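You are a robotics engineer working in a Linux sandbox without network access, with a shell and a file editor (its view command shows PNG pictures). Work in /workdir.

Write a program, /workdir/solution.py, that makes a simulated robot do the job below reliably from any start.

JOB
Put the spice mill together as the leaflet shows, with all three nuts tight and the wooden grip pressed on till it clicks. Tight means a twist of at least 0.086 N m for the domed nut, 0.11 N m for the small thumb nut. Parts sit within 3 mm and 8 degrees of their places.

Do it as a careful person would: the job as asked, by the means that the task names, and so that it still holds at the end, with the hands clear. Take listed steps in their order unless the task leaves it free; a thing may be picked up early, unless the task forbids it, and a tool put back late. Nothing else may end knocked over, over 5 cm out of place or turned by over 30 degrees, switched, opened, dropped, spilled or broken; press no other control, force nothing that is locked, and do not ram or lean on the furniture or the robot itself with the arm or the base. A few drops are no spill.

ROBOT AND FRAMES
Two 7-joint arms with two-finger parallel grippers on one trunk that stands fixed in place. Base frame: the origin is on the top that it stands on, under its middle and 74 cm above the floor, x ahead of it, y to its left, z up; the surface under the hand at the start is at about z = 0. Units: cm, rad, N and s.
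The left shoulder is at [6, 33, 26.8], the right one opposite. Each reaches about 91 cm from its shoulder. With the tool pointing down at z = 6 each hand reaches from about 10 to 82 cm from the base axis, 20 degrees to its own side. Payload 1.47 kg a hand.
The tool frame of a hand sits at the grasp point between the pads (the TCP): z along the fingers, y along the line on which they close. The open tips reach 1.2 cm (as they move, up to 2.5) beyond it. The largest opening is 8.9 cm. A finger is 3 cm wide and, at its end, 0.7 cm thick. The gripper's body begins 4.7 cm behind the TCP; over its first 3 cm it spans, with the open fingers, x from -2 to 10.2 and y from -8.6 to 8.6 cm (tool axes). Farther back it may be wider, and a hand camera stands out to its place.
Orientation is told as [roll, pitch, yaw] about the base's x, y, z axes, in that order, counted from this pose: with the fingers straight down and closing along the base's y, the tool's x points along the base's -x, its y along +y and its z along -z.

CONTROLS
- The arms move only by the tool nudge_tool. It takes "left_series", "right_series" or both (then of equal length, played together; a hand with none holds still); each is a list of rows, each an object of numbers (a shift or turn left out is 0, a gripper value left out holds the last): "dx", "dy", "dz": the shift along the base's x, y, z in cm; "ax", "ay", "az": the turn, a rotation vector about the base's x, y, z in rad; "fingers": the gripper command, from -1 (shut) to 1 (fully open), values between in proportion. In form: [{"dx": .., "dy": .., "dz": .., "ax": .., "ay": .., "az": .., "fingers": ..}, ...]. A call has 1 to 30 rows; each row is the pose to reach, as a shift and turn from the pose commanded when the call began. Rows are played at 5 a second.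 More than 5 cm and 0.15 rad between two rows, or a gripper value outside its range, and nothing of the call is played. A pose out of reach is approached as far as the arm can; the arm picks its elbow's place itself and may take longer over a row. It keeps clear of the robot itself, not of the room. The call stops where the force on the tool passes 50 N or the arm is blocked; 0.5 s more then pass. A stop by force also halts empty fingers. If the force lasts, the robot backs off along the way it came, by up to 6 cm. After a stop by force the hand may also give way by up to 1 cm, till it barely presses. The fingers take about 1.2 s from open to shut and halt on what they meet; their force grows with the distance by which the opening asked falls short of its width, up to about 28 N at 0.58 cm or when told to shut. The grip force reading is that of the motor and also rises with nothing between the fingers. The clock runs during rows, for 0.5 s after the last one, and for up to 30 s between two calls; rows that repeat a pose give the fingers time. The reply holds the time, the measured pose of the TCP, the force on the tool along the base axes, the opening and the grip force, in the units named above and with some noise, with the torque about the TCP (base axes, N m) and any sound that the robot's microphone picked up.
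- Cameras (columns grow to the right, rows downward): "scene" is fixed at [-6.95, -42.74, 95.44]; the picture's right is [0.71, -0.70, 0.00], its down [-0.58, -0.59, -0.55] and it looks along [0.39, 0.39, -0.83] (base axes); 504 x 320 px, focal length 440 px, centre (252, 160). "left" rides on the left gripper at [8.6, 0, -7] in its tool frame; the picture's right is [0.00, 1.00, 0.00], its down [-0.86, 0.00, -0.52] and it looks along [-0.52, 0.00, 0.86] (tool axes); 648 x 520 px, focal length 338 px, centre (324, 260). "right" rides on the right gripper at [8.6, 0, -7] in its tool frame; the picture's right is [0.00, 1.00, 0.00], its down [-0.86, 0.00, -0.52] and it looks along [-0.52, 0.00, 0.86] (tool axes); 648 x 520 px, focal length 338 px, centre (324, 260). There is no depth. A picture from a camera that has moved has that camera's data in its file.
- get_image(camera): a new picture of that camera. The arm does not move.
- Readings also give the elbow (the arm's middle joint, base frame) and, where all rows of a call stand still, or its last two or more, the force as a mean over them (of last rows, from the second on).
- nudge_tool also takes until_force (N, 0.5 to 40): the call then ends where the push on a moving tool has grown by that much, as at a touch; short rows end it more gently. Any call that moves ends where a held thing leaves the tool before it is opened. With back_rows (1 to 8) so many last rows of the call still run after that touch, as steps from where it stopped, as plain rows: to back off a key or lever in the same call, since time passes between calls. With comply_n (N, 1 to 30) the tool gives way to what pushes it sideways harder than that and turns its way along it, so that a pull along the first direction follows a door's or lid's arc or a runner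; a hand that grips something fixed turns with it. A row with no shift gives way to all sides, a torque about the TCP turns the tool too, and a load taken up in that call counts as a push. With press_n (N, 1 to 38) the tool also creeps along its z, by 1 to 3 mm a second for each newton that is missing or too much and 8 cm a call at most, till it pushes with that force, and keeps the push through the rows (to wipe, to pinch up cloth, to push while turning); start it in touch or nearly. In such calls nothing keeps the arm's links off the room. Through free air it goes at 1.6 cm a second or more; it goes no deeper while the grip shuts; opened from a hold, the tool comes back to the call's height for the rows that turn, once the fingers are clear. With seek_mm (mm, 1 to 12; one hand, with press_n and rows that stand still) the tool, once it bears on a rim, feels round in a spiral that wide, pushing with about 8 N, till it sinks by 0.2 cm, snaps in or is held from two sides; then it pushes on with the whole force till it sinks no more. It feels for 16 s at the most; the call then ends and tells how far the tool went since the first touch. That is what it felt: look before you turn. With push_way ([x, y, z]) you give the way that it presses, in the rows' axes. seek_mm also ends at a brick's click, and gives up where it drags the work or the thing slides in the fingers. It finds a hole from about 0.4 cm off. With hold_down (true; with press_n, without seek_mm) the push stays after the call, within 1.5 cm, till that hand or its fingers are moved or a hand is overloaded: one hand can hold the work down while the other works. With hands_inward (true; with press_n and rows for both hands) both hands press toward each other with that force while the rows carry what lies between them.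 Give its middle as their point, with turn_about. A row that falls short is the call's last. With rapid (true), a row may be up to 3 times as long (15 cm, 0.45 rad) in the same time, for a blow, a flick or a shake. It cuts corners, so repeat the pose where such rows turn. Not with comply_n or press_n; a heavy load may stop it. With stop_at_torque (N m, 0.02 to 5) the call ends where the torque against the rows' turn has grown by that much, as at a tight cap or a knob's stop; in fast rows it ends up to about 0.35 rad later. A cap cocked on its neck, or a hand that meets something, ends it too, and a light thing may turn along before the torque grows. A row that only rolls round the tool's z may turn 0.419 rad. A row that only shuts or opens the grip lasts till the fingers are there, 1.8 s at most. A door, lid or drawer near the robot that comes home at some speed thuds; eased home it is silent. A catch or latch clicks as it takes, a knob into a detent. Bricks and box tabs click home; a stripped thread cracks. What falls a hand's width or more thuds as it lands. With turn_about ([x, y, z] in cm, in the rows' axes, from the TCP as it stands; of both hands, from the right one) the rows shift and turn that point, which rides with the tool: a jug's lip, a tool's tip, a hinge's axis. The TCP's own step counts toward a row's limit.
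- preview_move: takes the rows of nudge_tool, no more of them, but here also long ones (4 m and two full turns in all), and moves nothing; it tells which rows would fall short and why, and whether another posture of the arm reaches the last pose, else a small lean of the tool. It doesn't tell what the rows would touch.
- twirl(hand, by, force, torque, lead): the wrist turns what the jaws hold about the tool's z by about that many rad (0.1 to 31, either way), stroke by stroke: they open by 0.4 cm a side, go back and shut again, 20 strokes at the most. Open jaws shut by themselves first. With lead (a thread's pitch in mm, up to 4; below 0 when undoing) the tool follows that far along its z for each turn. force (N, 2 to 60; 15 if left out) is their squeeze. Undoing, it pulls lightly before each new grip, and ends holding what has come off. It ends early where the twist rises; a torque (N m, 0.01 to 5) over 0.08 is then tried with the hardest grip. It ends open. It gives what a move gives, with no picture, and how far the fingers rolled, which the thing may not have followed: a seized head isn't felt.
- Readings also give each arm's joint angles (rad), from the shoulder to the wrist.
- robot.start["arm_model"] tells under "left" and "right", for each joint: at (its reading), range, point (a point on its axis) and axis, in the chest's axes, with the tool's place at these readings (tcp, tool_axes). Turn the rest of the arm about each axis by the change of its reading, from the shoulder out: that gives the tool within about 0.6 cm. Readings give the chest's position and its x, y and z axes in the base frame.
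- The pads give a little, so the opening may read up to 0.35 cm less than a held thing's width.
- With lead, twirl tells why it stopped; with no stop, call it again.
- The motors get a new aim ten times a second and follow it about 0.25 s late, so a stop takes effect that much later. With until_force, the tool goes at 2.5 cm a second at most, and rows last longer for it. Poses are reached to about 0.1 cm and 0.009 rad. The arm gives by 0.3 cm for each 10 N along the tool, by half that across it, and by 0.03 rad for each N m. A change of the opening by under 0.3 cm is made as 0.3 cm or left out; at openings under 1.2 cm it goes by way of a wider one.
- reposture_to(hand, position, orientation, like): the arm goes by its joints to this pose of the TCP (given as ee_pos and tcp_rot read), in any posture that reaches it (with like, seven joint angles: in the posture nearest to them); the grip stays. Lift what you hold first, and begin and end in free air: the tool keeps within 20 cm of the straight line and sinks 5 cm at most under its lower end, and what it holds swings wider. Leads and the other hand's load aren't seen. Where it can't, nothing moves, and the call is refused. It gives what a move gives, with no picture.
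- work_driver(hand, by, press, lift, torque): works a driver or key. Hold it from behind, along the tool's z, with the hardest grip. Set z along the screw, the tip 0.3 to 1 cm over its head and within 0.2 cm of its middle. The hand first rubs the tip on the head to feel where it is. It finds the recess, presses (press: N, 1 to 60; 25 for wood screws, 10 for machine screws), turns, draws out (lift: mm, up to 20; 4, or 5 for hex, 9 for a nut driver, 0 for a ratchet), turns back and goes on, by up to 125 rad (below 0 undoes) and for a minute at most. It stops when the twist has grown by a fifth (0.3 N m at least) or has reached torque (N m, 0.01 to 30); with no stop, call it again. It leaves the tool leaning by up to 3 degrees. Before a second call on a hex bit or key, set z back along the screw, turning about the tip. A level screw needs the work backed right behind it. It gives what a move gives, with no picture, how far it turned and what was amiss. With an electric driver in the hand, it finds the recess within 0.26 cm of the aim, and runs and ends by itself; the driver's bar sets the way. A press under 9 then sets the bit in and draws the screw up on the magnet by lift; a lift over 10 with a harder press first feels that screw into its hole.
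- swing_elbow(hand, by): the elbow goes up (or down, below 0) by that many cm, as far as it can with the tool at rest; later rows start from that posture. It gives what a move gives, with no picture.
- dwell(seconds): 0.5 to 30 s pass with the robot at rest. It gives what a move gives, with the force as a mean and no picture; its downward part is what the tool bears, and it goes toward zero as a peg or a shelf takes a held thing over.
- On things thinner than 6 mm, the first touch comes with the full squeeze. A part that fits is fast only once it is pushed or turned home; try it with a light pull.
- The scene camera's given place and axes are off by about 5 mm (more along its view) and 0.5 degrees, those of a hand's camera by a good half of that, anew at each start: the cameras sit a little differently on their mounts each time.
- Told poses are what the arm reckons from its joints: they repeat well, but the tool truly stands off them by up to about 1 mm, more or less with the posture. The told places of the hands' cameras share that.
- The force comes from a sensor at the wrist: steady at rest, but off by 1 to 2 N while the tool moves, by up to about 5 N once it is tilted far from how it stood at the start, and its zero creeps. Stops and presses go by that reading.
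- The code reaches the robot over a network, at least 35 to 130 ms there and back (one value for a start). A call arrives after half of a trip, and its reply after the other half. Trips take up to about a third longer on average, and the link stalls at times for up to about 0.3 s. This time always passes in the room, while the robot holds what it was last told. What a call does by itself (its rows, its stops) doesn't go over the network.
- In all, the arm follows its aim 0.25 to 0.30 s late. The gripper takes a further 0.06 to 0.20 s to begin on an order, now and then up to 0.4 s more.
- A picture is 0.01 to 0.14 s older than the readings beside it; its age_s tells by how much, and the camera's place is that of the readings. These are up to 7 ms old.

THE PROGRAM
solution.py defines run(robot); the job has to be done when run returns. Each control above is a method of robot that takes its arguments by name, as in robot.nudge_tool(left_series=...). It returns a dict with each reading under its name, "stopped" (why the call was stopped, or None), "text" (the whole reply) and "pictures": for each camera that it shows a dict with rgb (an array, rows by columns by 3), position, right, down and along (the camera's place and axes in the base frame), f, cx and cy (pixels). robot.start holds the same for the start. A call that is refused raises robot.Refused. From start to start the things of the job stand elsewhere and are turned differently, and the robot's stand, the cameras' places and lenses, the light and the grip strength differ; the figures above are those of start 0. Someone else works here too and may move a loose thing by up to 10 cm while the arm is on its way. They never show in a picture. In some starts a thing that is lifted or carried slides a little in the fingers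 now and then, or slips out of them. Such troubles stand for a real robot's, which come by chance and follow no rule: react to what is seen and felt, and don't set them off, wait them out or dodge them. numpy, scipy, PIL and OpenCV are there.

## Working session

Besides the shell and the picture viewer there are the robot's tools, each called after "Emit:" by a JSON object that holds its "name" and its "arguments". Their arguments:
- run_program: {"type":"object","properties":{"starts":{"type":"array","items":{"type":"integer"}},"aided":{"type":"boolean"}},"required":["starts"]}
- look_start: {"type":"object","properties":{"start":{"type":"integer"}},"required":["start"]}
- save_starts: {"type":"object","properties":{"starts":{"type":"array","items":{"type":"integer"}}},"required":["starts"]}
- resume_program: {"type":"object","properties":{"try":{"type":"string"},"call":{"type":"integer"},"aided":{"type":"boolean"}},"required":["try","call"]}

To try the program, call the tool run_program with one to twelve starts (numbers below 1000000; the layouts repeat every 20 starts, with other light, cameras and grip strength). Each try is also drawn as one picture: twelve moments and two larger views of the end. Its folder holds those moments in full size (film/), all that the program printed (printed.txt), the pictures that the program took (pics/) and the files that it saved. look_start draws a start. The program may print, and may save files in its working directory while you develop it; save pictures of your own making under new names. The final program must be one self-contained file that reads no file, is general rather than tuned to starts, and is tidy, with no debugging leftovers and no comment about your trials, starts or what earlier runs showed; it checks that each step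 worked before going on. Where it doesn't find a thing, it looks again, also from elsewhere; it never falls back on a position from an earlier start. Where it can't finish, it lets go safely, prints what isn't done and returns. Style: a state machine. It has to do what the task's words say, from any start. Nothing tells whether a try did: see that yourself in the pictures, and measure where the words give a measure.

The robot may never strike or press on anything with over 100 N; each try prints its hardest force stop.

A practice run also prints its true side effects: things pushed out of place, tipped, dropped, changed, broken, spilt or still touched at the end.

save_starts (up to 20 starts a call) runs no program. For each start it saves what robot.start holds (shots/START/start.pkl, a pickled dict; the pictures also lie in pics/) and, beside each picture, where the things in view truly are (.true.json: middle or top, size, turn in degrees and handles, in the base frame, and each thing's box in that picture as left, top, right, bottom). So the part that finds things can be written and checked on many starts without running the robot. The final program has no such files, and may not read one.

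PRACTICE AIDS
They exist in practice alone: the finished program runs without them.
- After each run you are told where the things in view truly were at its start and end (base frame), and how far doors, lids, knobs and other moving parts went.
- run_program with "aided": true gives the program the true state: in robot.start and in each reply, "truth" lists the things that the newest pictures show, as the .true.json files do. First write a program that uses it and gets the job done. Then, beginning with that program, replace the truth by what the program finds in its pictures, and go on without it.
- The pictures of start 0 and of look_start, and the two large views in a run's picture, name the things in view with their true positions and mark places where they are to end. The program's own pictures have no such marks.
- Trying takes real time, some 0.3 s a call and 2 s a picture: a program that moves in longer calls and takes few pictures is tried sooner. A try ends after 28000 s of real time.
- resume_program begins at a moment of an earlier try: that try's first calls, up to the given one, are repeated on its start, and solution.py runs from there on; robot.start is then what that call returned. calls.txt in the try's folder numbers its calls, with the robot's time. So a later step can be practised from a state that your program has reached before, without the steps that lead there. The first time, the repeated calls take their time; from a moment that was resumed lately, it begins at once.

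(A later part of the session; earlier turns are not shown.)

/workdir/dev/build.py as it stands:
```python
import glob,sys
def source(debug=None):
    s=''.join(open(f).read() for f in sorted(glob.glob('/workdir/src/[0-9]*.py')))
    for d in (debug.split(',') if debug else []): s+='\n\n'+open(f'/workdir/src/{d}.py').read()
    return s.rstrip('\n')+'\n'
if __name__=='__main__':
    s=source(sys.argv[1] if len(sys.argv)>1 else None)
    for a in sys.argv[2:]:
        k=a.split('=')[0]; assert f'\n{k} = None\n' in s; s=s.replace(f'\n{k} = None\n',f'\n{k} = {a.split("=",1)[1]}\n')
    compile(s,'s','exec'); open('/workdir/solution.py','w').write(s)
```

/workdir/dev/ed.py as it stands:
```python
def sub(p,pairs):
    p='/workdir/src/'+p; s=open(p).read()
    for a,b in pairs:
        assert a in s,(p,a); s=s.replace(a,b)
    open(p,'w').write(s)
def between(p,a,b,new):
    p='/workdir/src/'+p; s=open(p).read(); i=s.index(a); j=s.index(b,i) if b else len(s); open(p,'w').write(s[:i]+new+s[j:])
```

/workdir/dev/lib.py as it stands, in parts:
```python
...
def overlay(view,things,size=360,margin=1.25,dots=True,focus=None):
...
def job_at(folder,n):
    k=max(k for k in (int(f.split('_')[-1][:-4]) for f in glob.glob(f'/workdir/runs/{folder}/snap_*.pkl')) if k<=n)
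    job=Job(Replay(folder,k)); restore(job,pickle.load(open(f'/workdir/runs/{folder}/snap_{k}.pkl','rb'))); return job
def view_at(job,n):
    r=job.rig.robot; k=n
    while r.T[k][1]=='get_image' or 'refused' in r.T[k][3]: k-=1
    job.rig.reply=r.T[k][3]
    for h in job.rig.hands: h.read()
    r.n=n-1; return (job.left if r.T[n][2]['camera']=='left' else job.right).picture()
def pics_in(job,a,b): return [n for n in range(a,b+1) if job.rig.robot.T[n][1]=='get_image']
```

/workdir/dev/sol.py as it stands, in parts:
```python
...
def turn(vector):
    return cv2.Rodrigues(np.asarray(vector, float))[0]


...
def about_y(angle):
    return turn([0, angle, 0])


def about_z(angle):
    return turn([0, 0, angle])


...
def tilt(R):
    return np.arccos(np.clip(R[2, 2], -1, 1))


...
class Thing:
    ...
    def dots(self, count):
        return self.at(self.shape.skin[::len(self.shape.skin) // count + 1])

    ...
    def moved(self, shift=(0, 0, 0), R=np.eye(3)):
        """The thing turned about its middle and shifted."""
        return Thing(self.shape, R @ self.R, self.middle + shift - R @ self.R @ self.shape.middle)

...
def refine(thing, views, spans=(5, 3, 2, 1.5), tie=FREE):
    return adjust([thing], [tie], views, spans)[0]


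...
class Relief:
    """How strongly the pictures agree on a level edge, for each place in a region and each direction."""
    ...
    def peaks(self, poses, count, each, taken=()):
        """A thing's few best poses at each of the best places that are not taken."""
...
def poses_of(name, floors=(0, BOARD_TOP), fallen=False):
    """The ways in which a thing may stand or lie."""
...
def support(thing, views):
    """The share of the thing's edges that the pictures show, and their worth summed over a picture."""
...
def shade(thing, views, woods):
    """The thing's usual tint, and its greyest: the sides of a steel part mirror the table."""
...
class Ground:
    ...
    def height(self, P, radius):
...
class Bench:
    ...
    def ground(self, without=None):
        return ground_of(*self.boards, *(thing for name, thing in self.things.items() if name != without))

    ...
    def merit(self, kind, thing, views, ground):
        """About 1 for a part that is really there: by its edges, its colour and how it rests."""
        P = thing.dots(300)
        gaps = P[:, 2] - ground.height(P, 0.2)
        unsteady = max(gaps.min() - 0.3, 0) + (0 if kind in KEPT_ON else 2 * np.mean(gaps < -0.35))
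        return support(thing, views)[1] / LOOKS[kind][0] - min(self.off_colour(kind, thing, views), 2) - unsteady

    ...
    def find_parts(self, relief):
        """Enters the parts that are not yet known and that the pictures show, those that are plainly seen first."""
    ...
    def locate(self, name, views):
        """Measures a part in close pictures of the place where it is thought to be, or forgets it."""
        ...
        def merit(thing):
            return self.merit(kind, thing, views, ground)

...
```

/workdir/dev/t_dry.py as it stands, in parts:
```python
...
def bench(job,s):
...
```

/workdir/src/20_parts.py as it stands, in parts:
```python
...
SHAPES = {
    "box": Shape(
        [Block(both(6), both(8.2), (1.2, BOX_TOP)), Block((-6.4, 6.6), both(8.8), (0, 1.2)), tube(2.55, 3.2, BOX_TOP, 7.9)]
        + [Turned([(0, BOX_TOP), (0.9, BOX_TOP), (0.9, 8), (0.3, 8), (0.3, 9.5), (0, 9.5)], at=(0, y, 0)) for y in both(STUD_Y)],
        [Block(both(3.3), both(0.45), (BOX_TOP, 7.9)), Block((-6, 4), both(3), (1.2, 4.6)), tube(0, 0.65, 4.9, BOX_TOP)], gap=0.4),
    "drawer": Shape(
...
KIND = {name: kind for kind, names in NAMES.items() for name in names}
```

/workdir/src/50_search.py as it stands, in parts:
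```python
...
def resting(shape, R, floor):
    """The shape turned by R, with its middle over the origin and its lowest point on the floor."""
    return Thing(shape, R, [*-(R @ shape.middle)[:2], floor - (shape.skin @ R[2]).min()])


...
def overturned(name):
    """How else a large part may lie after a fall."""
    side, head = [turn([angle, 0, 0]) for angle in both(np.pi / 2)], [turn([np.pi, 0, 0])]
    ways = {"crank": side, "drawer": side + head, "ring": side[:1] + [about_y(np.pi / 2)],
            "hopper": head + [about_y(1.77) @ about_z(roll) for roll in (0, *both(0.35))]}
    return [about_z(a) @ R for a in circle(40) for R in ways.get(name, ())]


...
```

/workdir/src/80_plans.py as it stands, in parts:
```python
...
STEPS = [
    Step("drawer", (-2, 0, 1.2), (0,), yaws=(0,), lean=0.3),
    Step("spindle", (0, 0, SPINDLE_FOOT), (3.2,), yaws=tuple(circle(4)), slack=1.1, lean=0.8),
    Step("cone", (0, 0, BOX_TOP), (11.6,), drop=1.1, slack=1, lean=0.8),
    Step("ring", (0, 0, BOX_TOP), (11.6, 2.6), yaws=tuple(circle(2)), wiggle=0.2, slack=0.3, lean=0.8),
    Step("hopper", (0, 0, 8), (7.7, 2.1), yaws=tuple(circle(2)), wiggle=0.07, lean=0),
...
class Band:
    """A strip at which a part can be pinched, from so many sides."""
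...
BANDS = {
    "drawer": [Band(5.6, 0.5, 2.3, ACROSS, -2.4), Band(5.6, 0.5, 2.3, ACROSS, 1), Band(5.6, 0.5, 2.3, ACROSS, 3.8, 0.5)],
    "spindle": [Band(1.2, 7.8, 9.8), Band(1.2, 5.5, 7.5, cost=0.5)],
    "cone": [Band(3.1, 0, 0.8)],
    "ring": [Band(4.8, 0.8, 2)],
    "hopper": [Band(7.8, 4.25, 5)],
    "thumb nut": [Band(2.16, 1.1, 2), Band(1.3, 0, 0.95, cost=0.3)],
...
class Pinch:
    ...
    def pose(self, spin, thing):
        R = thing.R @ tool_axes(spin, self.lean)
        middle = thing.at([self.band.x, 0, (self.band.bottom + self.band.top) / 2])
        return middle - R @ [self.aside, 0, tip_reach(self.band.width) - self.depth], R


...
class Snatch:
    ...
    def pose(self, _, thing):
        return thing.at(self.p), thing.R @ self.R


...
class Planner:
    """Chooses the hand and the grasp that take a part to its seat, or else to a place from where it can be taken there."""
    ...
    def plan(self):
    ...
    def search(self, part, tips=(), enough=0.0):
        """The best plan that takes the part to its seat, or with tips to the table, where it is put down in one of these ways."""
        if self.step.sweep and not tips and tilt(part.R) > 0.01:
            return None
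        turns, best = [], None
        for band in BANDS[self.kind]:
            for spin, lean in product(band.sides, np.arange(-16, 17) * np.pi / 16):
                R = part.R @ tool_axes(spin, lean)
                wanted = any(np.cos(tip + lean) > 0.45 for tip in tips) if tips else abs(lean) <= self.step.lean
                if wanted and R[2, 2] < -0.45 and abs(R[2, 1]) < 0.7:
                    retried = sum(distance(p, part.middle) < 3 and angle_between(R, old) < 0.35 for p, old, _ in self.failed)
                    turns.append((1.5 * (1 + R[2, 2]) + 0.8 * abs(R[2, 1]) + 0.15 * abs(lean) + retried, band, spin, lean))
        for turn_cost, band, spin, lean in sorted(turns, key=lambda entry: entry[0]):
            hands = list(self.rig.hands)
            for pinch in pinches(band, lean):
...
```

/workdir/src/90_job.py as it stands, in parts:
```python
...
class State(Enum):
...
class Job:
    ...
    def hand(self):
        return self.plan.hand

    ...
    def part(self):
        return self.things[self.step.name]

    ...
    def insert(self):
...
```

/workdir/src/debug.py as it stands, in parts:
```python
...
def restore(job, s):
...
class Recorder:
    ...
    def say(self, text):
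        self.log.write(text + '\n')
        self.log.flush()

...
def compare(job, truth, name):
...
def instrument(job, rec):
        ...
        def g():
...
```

```bash
cd /workdir; grep -v '^    [0-9]\|^\[\|^     ' runs/039_start3/log.txt | cut -c1-170; grep -n "STOP" runs/039_start3/log.txt | grep -v until | cut -c1-200
```

```text
  => SQUARE_BOX cpu 27.3
==== overturning cover [2.1]
  => CHOOSE cpu 1.5 cover at [ 30.41 -15.25   2.09] tilt 0 yaw -19 | err [ 0.01 -0.05 -0.01] tilt 0 yaw 74
==== could not: no plan to overturn
==== righting cover
  => FIND cpu 2.1 cover at [ 30.41 -15.21   2.17] tilt 0 yaw 0 | err [ 0.01 -0.01  0.07] tilt 0 yaw 74
  => CHOOSE cpu 1.5 cover at [ 30.39 -15.25   2.09] tilt 0 yaw -23 | err [-0.01 -0.05 -0.01] tilt 0 yaw 74
==== righted
==== overturning crank [2.0]
  => CHOOSE cpu 2.8 crank at [42.59 -8.46  1.99] tilt 0 yaw -18 | err [-0.01  0.04 -0.01] tilt 0 yaw 72
  => SET_DOWN cpu 0.1 crank at [42.58 -8.54  5.47] tilt 0 yaw -18 | err [-0.02 -0.04  3.47] tilt 0 yaw 72
  => FIND cpu 0.1 crank at [22.   -9.    5.48] tilt 115 yaw 180 | err [-20.6   -0.5    3.48] tilt 0 yaw 72
==== righting crank
  => FIND cpu 2.8 crank at [25.66 -9.04  2.32] tilt 174 yaw -180 | err [-0.04 -0.14 -0.38] tilt 171 yaw -89
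  => CHOOSE cpu 6.1 crank at [25.72 -8.89  2.71] tilt 171 yaw -179 | err [0.02 0.01 0.01] tilt 171 yaw -89
  => GRASP cpu 0.3 left seat False cost 1.6 x 0.0 lean -2.16 aside 0 depth 0.6 open 4.0 drop 0.00
  => SET_DOWN cpu 0.2 crank at [25.68 -8.89  6.29] tilt 171 yaw -178 | err [-0.02  0.01  3.59] tilt 171 yaw -89
  => TROUBLE the crank slipped out cpu 0.1 crank at [25.71 -8.9  14.63] tilt 171 yaw -178 | err [1.000e-02 0.000e+00 1.193e+01] tilt 171 yaw -89
  => FIND cpu 0.0 crank at [25.71 -8.9  14.63] tilt 171 yaw -178 | err [1.000e-02 0.000e+00 1.193e+01] tilt 171 yaw -89
  => CHOOSE cpu 2.9 crank at [28.05 -4.56  1.99] tilt 0 yaw -143 | err [ 0.15  0.14 -0.01] tilt 0 yaw -53
==== righted
==== overturning ring [1.57, 2.7]
  => CHOOSE cpu 2.3 ring at [41.49 43.6   1.79] tilt 0 yaw -1 | err [-0.01  0.1  -0.01] tilt 0 yaw 0
  => SET_DOWN cpu 0.2 ring at [41.5  43.55  5.29] tilt 0 yaw -0 | err [-0.    0.05  3.49] tilt 0 yaw 0
  => FIND cpu 0.2 ring at [17.  13.   2.4] tilt 90 yaw -0 | err [-24.5 -30.5   0.6] tilt 0 yaw 0
  => CHOOSE cpu 5.3 ring at [17.31 13.01  2.36] tilt 90 yaw 0 | err [ 0.01  0.11 -0.04] tilt 90 yaw 270
==== could not: no plan to overturn
==== righting ring
  => FIND cpu 5.5 ring at [17.31 13.    2.36] tilt 90 yaw -7 | err [ 0.01  0.1  -0.04] tilt 90 yaw 270
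  => CHOOSE cpu 5.4 ring at [17.33 13.01  2.39] tilt 90 yaw 180 | err [ 0.03  0.11 -0.01] tilt 90 yaw 270
  => GRASP cpu 0.3 left seat True cost 2.0 x 0.0 lean -0.79 aside 1 depth 0.15 open 6.5 drop 0.00
  => CARRY cpu 0.2 ring at [17.44 12.92  5.95] tilt 91 yaw -180 | err [0.14 0.02 3.55] tilt 90 yaw 270
  => LINE_UP cpu 3.7 ring at [41.62 29.26 22.79] tilt 0 yaw -9 | err [ 0.02 -0.04  0.09] tilt 1 yaw 172
  => INSERT cpu 0.5 ring at [41.62 29.45 19.83] tilt 0 yaw -6 | err [ 0.12 -0.05  0.03] tilt 1 yaw 174
  => LINE_UP cpu 0.0 ring at [35.41 11.97 10.83] tilt 0 yaw -6 | err [ -6.09 -17.53  -8.97] tilt 1 yaw 174
  => INSERT cpu 1.0 ring at [35.49 11.89 10.77] tilt 0 yaw -6 | err [-0.01  0.19 -0.03] tilt 1 yaw 171
  => RELEASE cpu 0.0 ring at [35.38 11.95  8.28] tilt 0 yaw -6 | err [-0.12  0.25 -2.52] tilt 1 yaw 171
  => CHECK cpu 0.0 ring at [35.38 11.95  8.28] tilt 0 yaw -6 | err [-0.12  0.25 -2.52] tilt 1 yaw 171
  => NEXT_PART cpu 2.2 ring at [35.47 11.88  8.22] tilt 0 yaw -6 | err [ 0.07 -0.02  0.02] tilt 0 yaw 174
  => FIND cpu 0.0
  => CHOOSE cpu 1.6 drawer at [25.64 30.54  2.39] tilt 0 yaw -0 | err [ 0.04  0.04 -0.01] tilt 0 yaw 0
==== righted
==== overturning hopper [1.57]
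  => CHOOSE cpu 3.1 hopper at [28.   42.05  3.29] tilt 0 yaw 90 | err [ 0.    0.05 -0.01] tilt 0 yaw 90
  => SET_DOWN cpu 0.2 hopper at [27.98 42.04  6.78] tilt 0 yaw 90 | err [-0.02  0.04  3.48] tilt 0 yaw 90
  => FIND cpu 0.1 hopper at [18.    8.    6.37] tilt 90 yaw -135 | err [-10.   -34.     3.07] tilt 0 yaw 90
==== righting hopper
  => FIND cpu 4.8 hopper at [11.5   9.25  2.5 ] tilt 0 yaw 168 | err [0.   0.05 0.  ] tilt 0 yaw -12
  => CHOOSE cpu 3.7 hopper at [11.54  9.24  2.5 ] tilt 0 yaw 168 | err [0.04 0.04 0.  ] tilt 0 yaw -12
==== righted
==== overturning hopper [1.57, 2.7]
  => CHOOSE cpu 3.1 hopper at [11.56  9.25  2.56] tilt 1 yaw 168 | err [0.06 0.05 0.06] tilt 0 yaw -12
  => SET_DOWN cpu 0.2 hopper at [11.58  9.26  6.03] tilt 0 yaw 168 | err [0.08 0.06 3.53] tilt 0 yaw -12
  => FIND cpu 0.1 hopper at [18.    8.    4.91] tilt 90 yaw 135 | err [ 6.5  -1.2   2.41] tilt 0 yaw -12
  => SEARCH cpu 3.3 hopper: unknown
  => FIND cpu 8.5 hopper: unknown
  => SEARCH cpu 0.0 hopper: unknown
==== could not: lost
==== overturning drawer [2.0]
  => CHOOSE cpu 2.6 drawer at [25.63 30.54  2.39] tilt 0 yaw 0 | err [ 0.03  0.04 -0.01] tilt 0 yaw 0
==== could not: no plan to overturn
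==== righting drawer
  => FIND cpu 7.3 drawer at [25.64 30.55  2.39] tilt 0 yaw 0 | err [ 0.04  0.05 -0.01] tilt 0 yaw 0
  => CHOOSE cpu 2.5 drawer at [25.64 30.54  2.39] tilt 0 yaw 0 | err [ 0.04  0.04 -0.01] tilt 0 yaw 0
==== righted
==== overturning drawer ['roll']
  => CHOOSE cpu 2.4 drawer at [25.62 30.55  2.39] tilt 0 yaw -0 | err [ 0.02  0.05 -0.01] tilt 0 yaw 0
  => SET_DOWN cpu 0.1 drawer at [25.57 30.57  5.93] tilt 0 yaw -0 | err [-0.03  0.07  3.53] tilt 0 yaw 0
==== could not: the left hand was stopped: stopped in row 3 (left hand): the force on the tool passed its limit at 61 N (the readings are from after the stop); the comman
==== righting drawer
  => FIND cpu 3.9 drawer at [28.99 47.1   2.36] tilt 1 yaw 14 | err [-0.01  0.1  -0.04] tilt 0 yaw 14
  => CHOOSE cpu 2.2 drawer at [29.   47.07  2.39] tilt 0 yaw 14 | err [-0.    0.07 -0.01] tilt 0 yaw 14
==== righted
137:    94 l 10  p 31.19,-8.76,17.23 r 0.02,0.82,0.04 w 0.00 F 0.3,-0.7,0.0 Tz -0.070 STOP stopped in row 4 (left hand): the held thing left the tool; 
418:    289 l 4  p 30.57,42.04,9.20 r -1.03,-0.32,-2.64 w 5.60 F -0.4,-0.4,-0.3 Tz -0.080 STOP stopped in row 3 (left hand): the force on the tool passed i
```

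```bash
cd /workdir && grep -n "^====\| pic " runs/039_start3/log.txt | awk '/overturning hopper \[1.57, 2.7/{f=1} f' | head -20 | tr -s ' ' | cut -d: -f2 | tr '\n' ';'; ls runs/039_start3/*.pkl | tr '\n' ' '
```

```text
==== overturning hopper [1.57, 2.7]; 225 pic left; 227 pic left; 231 pic left; 247 pic left; 249 pic left; 251 pic left; 253 pic left; 255 pic left; 257 pic left;==== could not;==== overturning drawer [2.0]; 259 pic left; 261 pic left;==== could not;==== righting drawer; 263 pic left; 265 pic left; 267 pic left; 269 pic left;runs/039_start3/snap_131.pkl runs/039_start3/snap_187.pkl runs/039_start3/snap_210.pkl runs/039_start3/snap_261.pkl runs/039_start3/snap_29.pkl runs/039_start3/snap_291.pkl runs/039_start3/snap_33.pkl runs/039_start3/snap_65.pkl runs/039_start3/tape.pkl 
```

```bash
cd /workdir && cat > dev/t_39.py <<'E'
from lib import *
job=job_at('039_start3',247); job.step=STEPS[4]; b=job.bench; b.astray='hopper'
views=[view_at(job,n) for n in pics_in(job,247,257)]
print([t for t in job.rig.robot.truth if 'red' in t['name']])
b.things.pop('hopper'); b.things.pop('ring'); t0=time.time()
m=np.array([18,8]); rel=Relief(views[2:],m-24,m+24,0.2)
taken=[t for n,t in b.things.items() if n not in('rails','peg')]
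ims=[]
for p in rel.peaks(poses_of('hopper',fallen=True),8,2,taken)[0]:
    t=refine(p,views[2:],(4,3,2)); g=b.ground(); P=t.dots(300); gaps=P[:,2]-g.height(P,0.2)
    print(p.middle,p.R[:,2],p.R[:,1],'->',t.middle,t.R[:,2],t.R[:,1],support(t,views),b.merit('hopper',t,views,g),gaps.min(),np.mean(gaps<-0.35),shade(t,views,b.woods))
    ims.append(np.hstack([overlay(v,t,280) for v in views]))
cv2.imwrite('../m1.png',np.vstack(ims))
E
cd dev && OMP_NUM_THREADS=1 python t_39.py | sed 's/np.float64//g; s/array//g; s/\(\.[0-9][0-9]\)[0-9]*/\1/g' | cut -c1-360
```

```text
[{'name': 'red hopper', 'centre': [16.6, 8.2, 3.4], 'size': [15.8, 7.8, 5.0], 'yaw': 115.0, 'tilt': 76, 'foot_top_z': [-1.5, 8.4]}]
[26.8  12.2   4.31] [-0.98  0.   -0.2 ] [-0.07 -0.94  0.34] -> [26.79 12.13  4.36] [-0.99  0.02 -0.16] [-0.08 -0.93  0.36] ((0.29), (-0.09)) -2.11 -5.18 0.05 (([-0.39,  0.09,  0.09]), ([-0.39, -0.09, -0.07]))
[26.6  12.4   5.11] [-0.98  0.   -0.2 ] [-0.07 -0.94  0.34] -> [26.63 12.43  5.11] [-0.98 -0.01 -0.2 ] [-0.06 -0.95  0.31] ((0.27), (-1.20)) -2.10 -4.25 0.03 (([-0.32,  0.08,  0.08]), ([-0.32, -0.08, -0.07]))
```

View /workdir/m1.png

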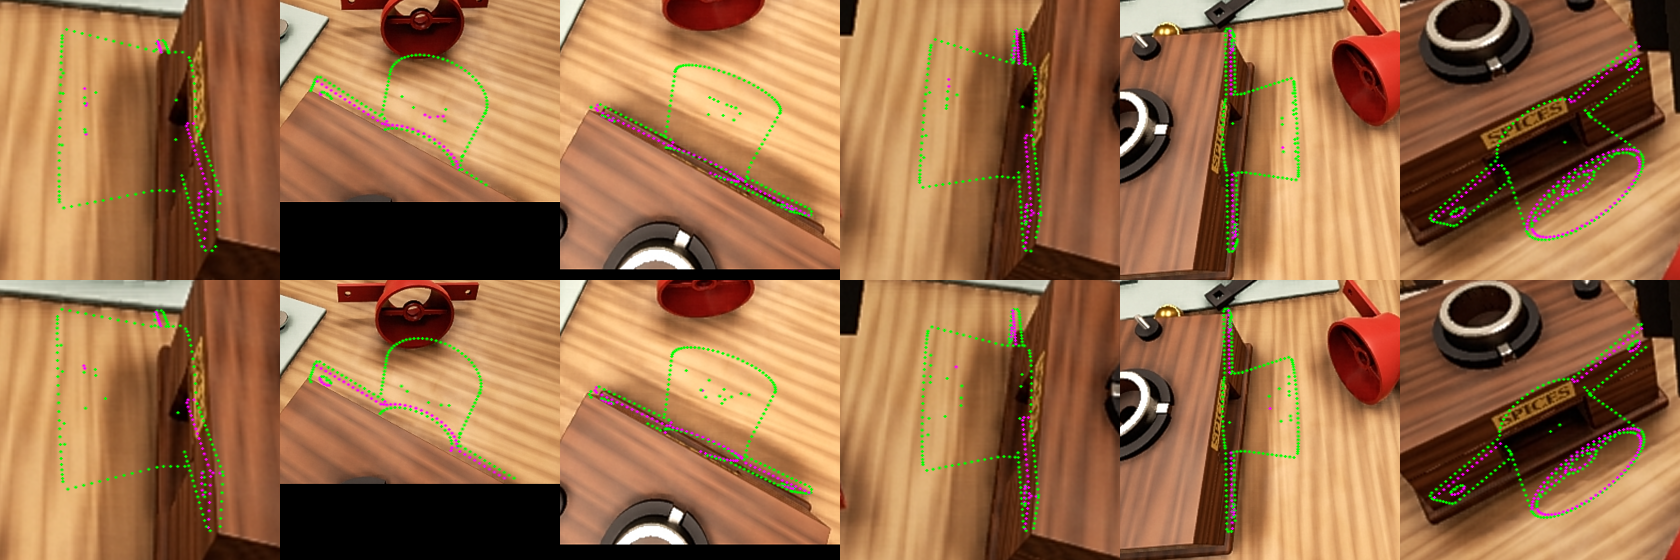

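```bash
cd /workdir && sed -i 's/about_y(1.77)/about_y(1.35)/' src/50_search.py && cat > dev/t_39.py <<'E'
from lib import *
job=job_at('039_start3',247); job.step=STEPS[4]; b=job.bench; b.astray='hopper'
views=[view_at(job,n) for n in pics_in(job,247,257)]; tr=job.rig.robot.truth
old=b.things.pop('hopper'); t0=time.time()
m=np.array([18,8]); b.find_parts(Relief(views[2:],m-24,m+24,0.2)); print(compare(job,tr,'hopper'),time.time()-t0)
b.things['hopper']=old.moved([6.5,-1,0]); print(b.locate('hopper',views[:2]),compare(job,tr,'hopper'),time.time()-t0)
def show(pl):
    if not pl: return None
    p,R=pl.pinch.pose(pl.spin,job.part); e,R2=pl.pinch.pose(pl.spin,pl.goal.thing)
    return pl.hand.side,type(pl.pinch).__name__,pl.to_seat,round(pl.cost,1),pl.pinch.band.width,pl.pinch.band.x,R[:,2],R2[:,2],round(tilt(pl.goal.thing.R),2),round(pl.goal.drop,2)
t0=time.time(); print(show(Planner(job.rig,job.step,[]).plan()),time.time()-t0)
b.things.pop('hopper')
X=lambda a:turn([a,0,0])
for name,Rs in dict(hopper=[X(np.pi),about_y(1.35)@about_z(0.35)],cover=[X(2.8)],ring=[X(np.pi),X(np.pi/2)],drawer=[X(np.pi),X(np.pi/2),X(-np.pi/2)],crank=[X(np.pi)@about_y(0.16),X(np.pi/2)]).items():
    job.step=next(s for s in STEPS if s.name==name); keep=b.things.get(name)
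    for R in Rs:
        for yaw,xy in ((0.5,(18,8)),(2.6,(19,-3)),(4.4,(18,14))):
            b.things[name]=resting(SHAPES[name],about_z(yaw)@R,0).moved([*xy,0]); t0=time.time()
            print(name,round(tilt(R),2),show(Planner(job.rig,job.step,[]).plan()),round(time.time()-t0))
    b.things.pop(name)
    if keep: b.things[name]=keep
E
cd dev && OMP_NUM_THREADS=1 python t_39.py | sed 's/np.float64//g; s/array//g; s/\(\.[0-9][0-9]\)[0-9]*/\1/g; s/[()]//g' | cut -c1-200
```

```text
hopper at [16.72  8.28  3.47] tilt 76 yaw 11 | err [0.12 0.08 0.07] tilt 76 yaw 205 5.06
True hopper at [16.75  8.3   3.43] tilt 75 yaw 10 | err [0.15 0.1  0.03] tilt 76 yaw 205 9.76
'left', 'Pinch', False, 1.1, 7.8, 0.0, [-0.52, -0.1 , -0.85], [-0.5 ,  0.5 , -0.71], 0.0, 0 1.19
hopper 3.14 'left', 'Snatch', False, 8.0, 7.8, 0.0, [-0.17,  0.3 , -0.94], [-0.17,  0.3 , -0.94], 3.14, 0 8
hopper 3.14 'left', 'Snatch', False, 7.9, 7.8, 0.0, [ 0.,  0., -1.], [ 0.,  0., -1.], 3.14, 0 0
hopper 3.14 'left', 'Snatch', False, 8.2, 7.8, 0.0, [-0.17,  0.3 , -0.94], [-0.17,  0.3 , -0.94], 3.14, 0 1
hopper 1.35 'left', 'Pinch', False, 1.1, 7.8, 0.0, [-0.5 , -0.2 , -0.84], [-0.5 ,  0.5 , -0.71], 0.0, 0 2
hopper 1.35 'right', 'Pinch', False, 0.5, 7.8, 0.0, [-0.06, -0.06, -1.  ], [ 0.19, -0.19, -0.96], 1.1, 0 1
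hopper 1.35 'left', 'Pinch', False, 1.3, 7.8, 0.0, [-0.11,  0.61, -0.78], [-0.5 ,  0.5 , -0.71], 0.0, 0 1
cover 2.8 'left', 'Pinch', False, 4.8, 7.8, 0.0, [-0.46,  0.4 , -0.79], [-0.62, -0.62, -0.49], 1.1, 0 1
cover 2.8 'right', 'Pinch', False, 5.4, 7.8, 0.0, [ 0.1 , -0.64, -0.76], [-0.62, -0.62, -0.49], 1.1, 0 0
cover 2.8 'left', 'Pinch', False, 6.0, 7.8, 0.0, [ 0.75,  0.01, -0.66], [-0.54, -0.54, -0.65], 1.1, 0 1
ring 3.14 'right', 'Pinch', False, 3.4, 4.8, 0.0, [-0.29, -0.47, -0.83], [-0.59,  0.59, -0.56], 1.57, 0 17
ring 3.14 'right', 'Pinch', False, 4.9, 4.8, 0.0, [-0.48,  0.29, -0.83], [-0.59,  0.59, -0.56], 1.57, 0 5
ring 3.14 'left', 'Pinch', False, 3.5, 4.8, 0.0, [-0.12,  0.54, -0.83], [-0.  , -0.83, -0.56], 1.57, 0 11
ring 1.57 'left', 'Pinch', True, 2.3, 4.8, 0.0, [-0.18,  0.71, -0.68], [-0.18,  0.68, -0.71], 0.0, 0 1
ring 1.57 'right', 'Pinch', False, 3.2, 4.8, 0.0, [-0.21, -0.7 , -0.68], [-0.5 , -0.5 , -0.71], 0.0, 0 1
ring 1.57 'left', 'Pinch', True, 3.1, 4.8, 0.0, [ 0.84, -0.12, -0.54], [ 0.14,  0.54, -0.83], 0.0, 0 1
drawer 3.14 'left', 'Pinch', False, 2.6, 5.6, 1, [-0.49, -0.27, -0.83], [-0.  , -0.83, -0.56], 1.57, 0 10
drawer 3.14 'left', 'Pinch', False, 2.3, 5.6, -2.4, [-0.71,  0.43, -0.56], [-0.87,  0.  , -0.49], 1.1, 0 1
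drawer 3.14 'left', 'Snatch', False, 6.6, 5.8, 0.0, [ 0.09,  0.33, -0.94], [ 0.09,  0.33, -0.94], 3.14, 0 1
drawer 1.57 'left', 'Snatch', False, 3.9, 3.3, 0.0, [ 0., -0., -1.], [ 0.33, -0.6 , -0.73], 0.82, 0 0
drawer 1.57 'right', 'Snatch', False, 3.5, 3.3, 0.0, [ 0., -0., -1.], [ 0.35,  0.58, -0.73], 0.82, 0 0
drawer 1.57 'left', 'Snatch', False, 4.5, 3.5, 0.0, [ 0.09,  0.33, -0.94], [-0.52,  0.53, -0.68], 0.82, 0 0
drawer 1.57 'left', 'Snatch', False, 3.9, 3.3, 0.0, [-0.,  0., -1.], [-0.33,  0.6 , -0.73], 0.82, 0 0
drawer 1.57 'left', 'Snatch', False, 3.4, 3.3, 0.0, [-0.,  0., -1.], [-0.35, -0.58, -0.73], 0.82, 0 0
drawer 1.57 'left', 'Snatch', False, 5.1, 3.5, 0.0, [ 0.09,  0.33, -0.94], [ 0.7 ,  0.13, -0.7 ], 0.82, 0 1
crank 2.98 'left', 'Pinch', False, 4.3, 1.6, 4.7, [-0.37, -0.2 , -0.91], [-0.  , -0.83, -0.56], 1.57, 0 15
crank 2.98 'right', 'Pinch', False, 4.3, 1.6, 4.7, [-0.58,  0.35, -0.73], [-0.  , -0.83, -0.56], 1.57, 0 4
crank 2.98 'left', 'Pinch', False, 4.5, 1.6, 4.7, [ 0.13,  0.4 , -0.91], [-0.  , -0.83, -0.56], 1.57, 0 4
crank 1.57 'left', 'Pinch', False, 4.3, 0.5, 8.55, [-0., -0., -1.], [-0.45,  0.  , -0.89], 1.1, 0 1
crank 1.57 'left', 'Pinch', False, 5.9, 0.5, 8.55, [-0.43, -0.71, -0.56], [-0.39,  0.39, -0.83], 0.0, 0 1
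crank 1.57 'left', 'Pinch', False, 4.4, 0.5, 8.55, [ 0.,  0., -1.], [-0.32,  0.32, -0.89], 1.1, 0 0
```

```bash
cd /workdir && python - <<'E'
import sys; sys.path.insert(0,'dev')
from ed import *
sub('80_plans.py',[('"hopper": [Band(7.8, 4.25, 5)],','"hopper": [Band(7.8, 4.25, 5), Band(5.8, 0, 1.1, cost=3)],'),
("""        for band in BANDS[self.kind]:
            for spin, lean in product(band.sides""","""        for band in (band for band in BANDS[self.kind] if band.width > 1 or tilt(part.R) < 1):  # a level pin would roll in the fingers
            for spin, lean in product(band.sides""")])
E
cd dev; sed -i 's/cover=\[X(2.8)\],ring=\[X(np.pi),X(np.pi\/2)\],drawer=\[X(np.pi),X(np.pi\/2),X(-np.pi\/2)\],crank=\[X(np.pi)@about_y(0.16),/crank=[/' t_39.py; OMP_NUM_THREADS=1 python t_39.py | sed 's/np.float64//g; s/array//g; s/\(\.[0-9][0-9]\)[0-9]*/\1/g; s/[()]//g' | cut -c1-200 | tail -9; cd ..; sed -n '556,561p' runs/038_start157/calls.txt | cut -c1-150
cat > src/mid.py <<'E'
MID = None


def run(robot):
    folder, snap_n, n, name = MID
    rec = Recorder(robot, n, pickle.load(open('/workdir/shots/0/start.pkl', 'rb')))
    job = Job(rec)
    instrument(job, rec)
    try:
        snap = pickle.load(open(f'/workdir/runs/{folder}/snap_{snap_n}.pkl', 'rb'))
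        snap['reply'] = rec.start
        restore(job, snap)
        job.step = next(s for s in STEPS if s.name == name)
        job.things[name] = job.part.moved(np.array([36.8, -3.1, 20]) - job.part.middle)
        job.bench.astray = KIND[name]
        job.run(State.FIND)
    except Exception:
        rec.say(traceback.format_exc())
        print(traceback.format_exc()[-600:])
E
python dev/build.py debug,mid "MID=('038_start157',527,558,'crank')" "STOP_AFTER='crank'"
```

```text
hopper 3.14 'left', 'Pinch', False, 5.4, 5.8, 0.0, [-0.4 ,  0.73, -0.56], [-0.62,  0.62, -0.49], 1.1, 0 4
hopper 3.14 'right', 'Pinch', False, 5.2, 5.8, 0.0, [-0.23, -0.8 , -0.56], [-0.62,  0.62, -0.49], 1.1, 0 1
hopper 3.14 'left', 'Pinch', False, 6.1, 5.8, 0.0, [ 0.83, -0.04, -0.56], [-0.62,  0.62, -0.49], 1.1, 0 1
hopper 1.35 'left', 'Pinch', False, 1.1, 7.8, 0.0, [-0.5 , -0.2 , -0.84], [-0.5 ,  0.5 , -0.71], 0.0, 0 2
hopper 1.35 'right', 'Pinch', False, 0.5, 7.8, 0.0, [-0.06, -0.06, -1.  ], [ 0.19, -0.19, -0.96], 1.1, 0 2
hopper 1.35 'left', 'Pinch', False, 1.3, 7.8, 0.0, [-0.11,  0.61, -0.78], [-0.5 ,  0.5 , -0.71], 0.0, 0 2
crank 1.57 'left', 'Snatch', False, 1.5, 0.6, 0.0, [ 0., -0., -1.], [ 0.33, -0.6 , -0.73], 0.82, 0.34 1
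crank 1.57 'left', 'Snatch', False, 1.7, 0.6, 0.0, [-0.3 ,  0.17, -0.94], [ 0.03,  0.72, -0.69], 0.82, 0 1
crank 1.57 'left', 'Snatch', False, 1.9, 0.7, 0.0, [ 0.09,  0.33, -0.94], [-0.38,  0.48, -0.79], 1.02, 0.46 1
556 1088.7 s nudge_tool
557 1090.1 s nudge_tool
558 1092.9 s nudge_tool
559 1096.0 s reposture_to
560 1097.7 s reposture_to
561 1097.8 s get_image
```

Emit:
{"name": "resume_program", "arguments": {"try": "038_start157", "call": 558}}

```text
start 157: the program ran to its end; ended at 1262 s after 85 calls; force stops 0; side effects: none; picture: runs/040_start157/film.png
truly, at the start (base frame, cm): spice mill box middle [39.1, 0.5, 4.8], turned -83.0 degrees; spice drawer middle [25.6, 20.5, 2.4], turned -90.0 degrees; mill spindle middle [41.5, 19.3, 7.4], turned -90.0 degrees; cone burr middle [41.0, 23.8, 1.8], turned 8.0 degrees; ring burr middle [35.9, 15.6, 1.8], turned 96.0 degrees; red hopper middle [38.7, 35.4, 3.3], turned -171.0 degrees; hopper cover middle [33.1, -23.2, 2.1], turned -17.0 degrees; spacer collar middle [43.0, -34.0, 1.1], turned -176.0 degrees; iron crank middle [41.0, -13.1, 2.0], turned 8.0 degrees; crank washer middle [22.5, -15.0, 2.0], turned -90.0 degrees; small thumb nut middle [30.9, -32.0, 1.8], turned -159.0 degrees; domed nut middle [22.5, -20.5, 1.9], turned -90.0 degrees; wooden crank grip middle [45.0, -18.6, 2.1], turned -109.0 degrees; spice mill leaflet middle [58.4, 12.0, 13.3], turned -90.0 degrees; crank board middle [32.5, -22.5, 1.3], turned -90.0 degrees; burr board middle [32.5, 26.5, 1.9], turned -90.0 degrees
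truly, at the end (base frame, cm): spice mill box middle [39.0, 0.4, 4.8], turned -83.0 degrees; spice drawer middle [36.9, 0.1, 2.8], turned -83.0 degrees; mill spindle middle [38.9, 0.4, 11.5], turned -174.0 degrees; red hopper middle [38.9, 0.5, 10.5], turned 98.0 degrees; hopper cover middle [38.9, 0.5, 13.7], turned -23.0 degrees; spacer collar middle [38.9, 0.5, 15.5], turned 137.0 degrees; iron crank middle [39.4, -3.8, 16.9], turned -84.0 degrees; crank washer middle [22.5, -15.0, 2.0], turned -90.0 degrees; small thumb nut middle [38.1, 7.1, 9.5], turned -122.0 degrees; small thumb nut middle [39.8, -6.3, 9.5], turned -163.0 degrees; domed nut middle [22.5, -20.5, 1.9], turned -90.0 degrees; wooden crank grip middle [45.0, -18.6, 2.1], turned -116.0 degrees; burr board middle [32.5, 26.5, 1.9], turned -90.0 degrees
CARRY: the crank slipped out
Not done: washer, domed nut, grip.
```

```bash
cd /workdir; grep -v '^    [0-9]\|^\[\|^     ' runs/040_start157/log.txt | cut -c1-170; grep -n "left the tool\|HEARD" runs/040_start157/log.txt | cut -c1-200
```

```text
  => CHOOSE cpu 7.9 crank at [28.19 -4.99  1.01] tilt 89 yaw 51
  => GRASP cpu 0.8 left seat False cost 1.5 x 0.0 SNATCH open 1.7 drop 0.66
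  => SET_DOWN cpu 0.2 crank at [28.17 -4.94  4.54] tilt 90 yaw 51
  => FIND cpu 0.0 crank at [22.   19.    2.35] tilt 46 yaw 52
  => CHOOSE cpu 2.5 crank at [22.77 18.09  2.  ] tilt 0 yaw 47
  => GRASP cpu 2.1 left seat True cost 1.7 x 0.0 lean -0.20 aside 0 depth 0.15 open 4.0 drop 0.00
  => CARRY cpu 0.1 crank at [22.72 18.16  5.45] tilt 0 yaw 47
  => TROUBLE the crank slipped out cpu 0.1 crank at [22.08 16.99 15.9 ] tilt 0 yaw 74
  => FIND cpu 0.0 crank at [22.08 16.99 15.9 ] tilt 0 yaw 74
  => CHOOSE cpu 2.1 crank at [23.94 17.41  2.  ] tilt 0 yaw 43
  => GRASP cpu 0.5 left seat True cost 1.5 x 0.0 lean 0.00 aside 0 depth 0.4 open 4.0 drop 0.00
  => CARRY cpu 0.1 crank at [23.88 17.52  5.51] tilt 0 yaw 43
  => LINE_UP cpu 1.8 crank at [39.55 -3.84 23.15] tilt 0 yaw -82
  => INSERT cpu 1.5 crank at [38.51 -3.75 20.02] tilt 0 yaw -95
  => RELEASE cpu 0.0 crank at [38.54 -3.67 17.31] tilt 0 yaw -95
  => CHECK cpu 0.0 crank at [39.43 -3.64 17.31] tilt 0 yaw -83
  => NEXT_PART cpu 0.5 crank at [39.35 -3.82 16.97] tilt 5 yaw -84
53:    596 l reposture_to  p 20.81,12.55,17.56 r -0.01,-0.19,1.29 w 0.00 F 0.8,0.0,-0.3 Tz 0.010 STOP stopped (left hand): the held thing left the tool; the comma HEARD thud
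```

```bash
cd /workdir && rm -rf old/src041 && cp -r src old/src041 && cat dev/dry_all.sh && export OMP_NUM_THREADS=1 OPENBLAS_NUM_THREADS=1 && (timeout 420 bash dev/dry_all.sh 0 5 9 13 15 17 2>&1 | tail -20 | cut -c1-200)
```

```text
export OMP_NUM_THREADS=1 OPENBLAS_NUM_THREADS=1
cd /workdir
echo "$@" | tr ' ' '\n' | xargs -P2 -I{} sh -c 'timeout 200 python dev/t_dry.py {} > /tmp/dry{}.txt 2>&1'
for s in "$@"; do tail -4 /tmp/dry$s.txt; done
--- 5
The spice mill is put together.
drawe:l 0.9 l-0.2; spind:l 0.0 l0.0; cone:l 1.9 l-0.4 d1.0; ring:l 1.0 l-0.6; hoppe:l 1.5 l0.0; right:r>DOWN 2.3 l-1.8; right:r>DOWN 2.9 l-0.6 d0.0; right:l 0.1 l0.0; left :r>DOWN 1.3 l-0.6; left :r 0
485 139 {'FIND': 10, 'CHOOSE': 42, 'CARRY': 12, 'CHECK': 3}
--- 9
The spice mill is put together.
drawe:l 0.7 l-0.2; spind:l 0.0 l0.0; cone:l>DOWN 1.6 l0.0; cone:r 1.7 l-0.6 d0.6; ring:l 1.0 l-0.6; hoppe:l 0.3 l0.0; right:r>DOWN 1.9 l-0.6; right:l 0.0 l0.0; left :r>DOWN 0.8 l-0.6; left :r 0.6 l0.0
493 140 {'FIND': 6, 'CHOOSE': 73, 'GRASP': 1, 'CARRY': 14, 'CHECK': 3}
--- 13
The spice mill is put together.
drawe:l 0.9 l-0.2; spind:l 0.0 l0.0; cone:l 1.9 l-0.6 d0.6; ring:l 0.9 l-0.6; hoppe:l 1.4 l0.0; right:r>DOWN 0.8 l-0.4; right:l 0.2 l0.0; left :r>DOWN 2.0 l-0.4; left :r 0.6 l0.0; cover:r 0.1 l0.2; co
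481 139 {'FIND': 6, 'CHOOSE': 44, 'CARRY': 18, 'CHECK': 3}
--- 15
The spice mill is put together.
drawe:l 1.9 l-0.2; spind:l 0.0 l0.0; cone:l 1.7 l-0.6 d0.6; ring:l 0.9 l-0.6; hoppe:l 0.7 l0.0; right:r>DOWN 0.9 l-0.4; right:l 0.2 l0.0; left :r 0.6 l0.0; cover:r 0.2 l0.2; colla:r 0.2 l0.0; crank:r 
471 135 {'FIND': 6, 'CHOOSE': 38, 'GRASP': 1, 'CARRY': 14, 'CHECK': 2}
--- 17
The spice mill is put together.
drawe:l 0.9 l-0.2; spind:l 0.0 l0.0; cone:l 2.1 l0.6 d0.6; ring:l 1.0 l-0.6; hoppe:l 0.1 l0.0; right:r>DOWN 1.1 l-0.6; right:l 0.0 l0.0; left :r 0.7 l0.0; cover:r 0.2 l-0.2; colla:r 0.8 l0.6; crank:r 
457 133 {'FIND': 7, 'CHOOSE': 40, 'CARRY': 12, 'CHECK': 3}
```

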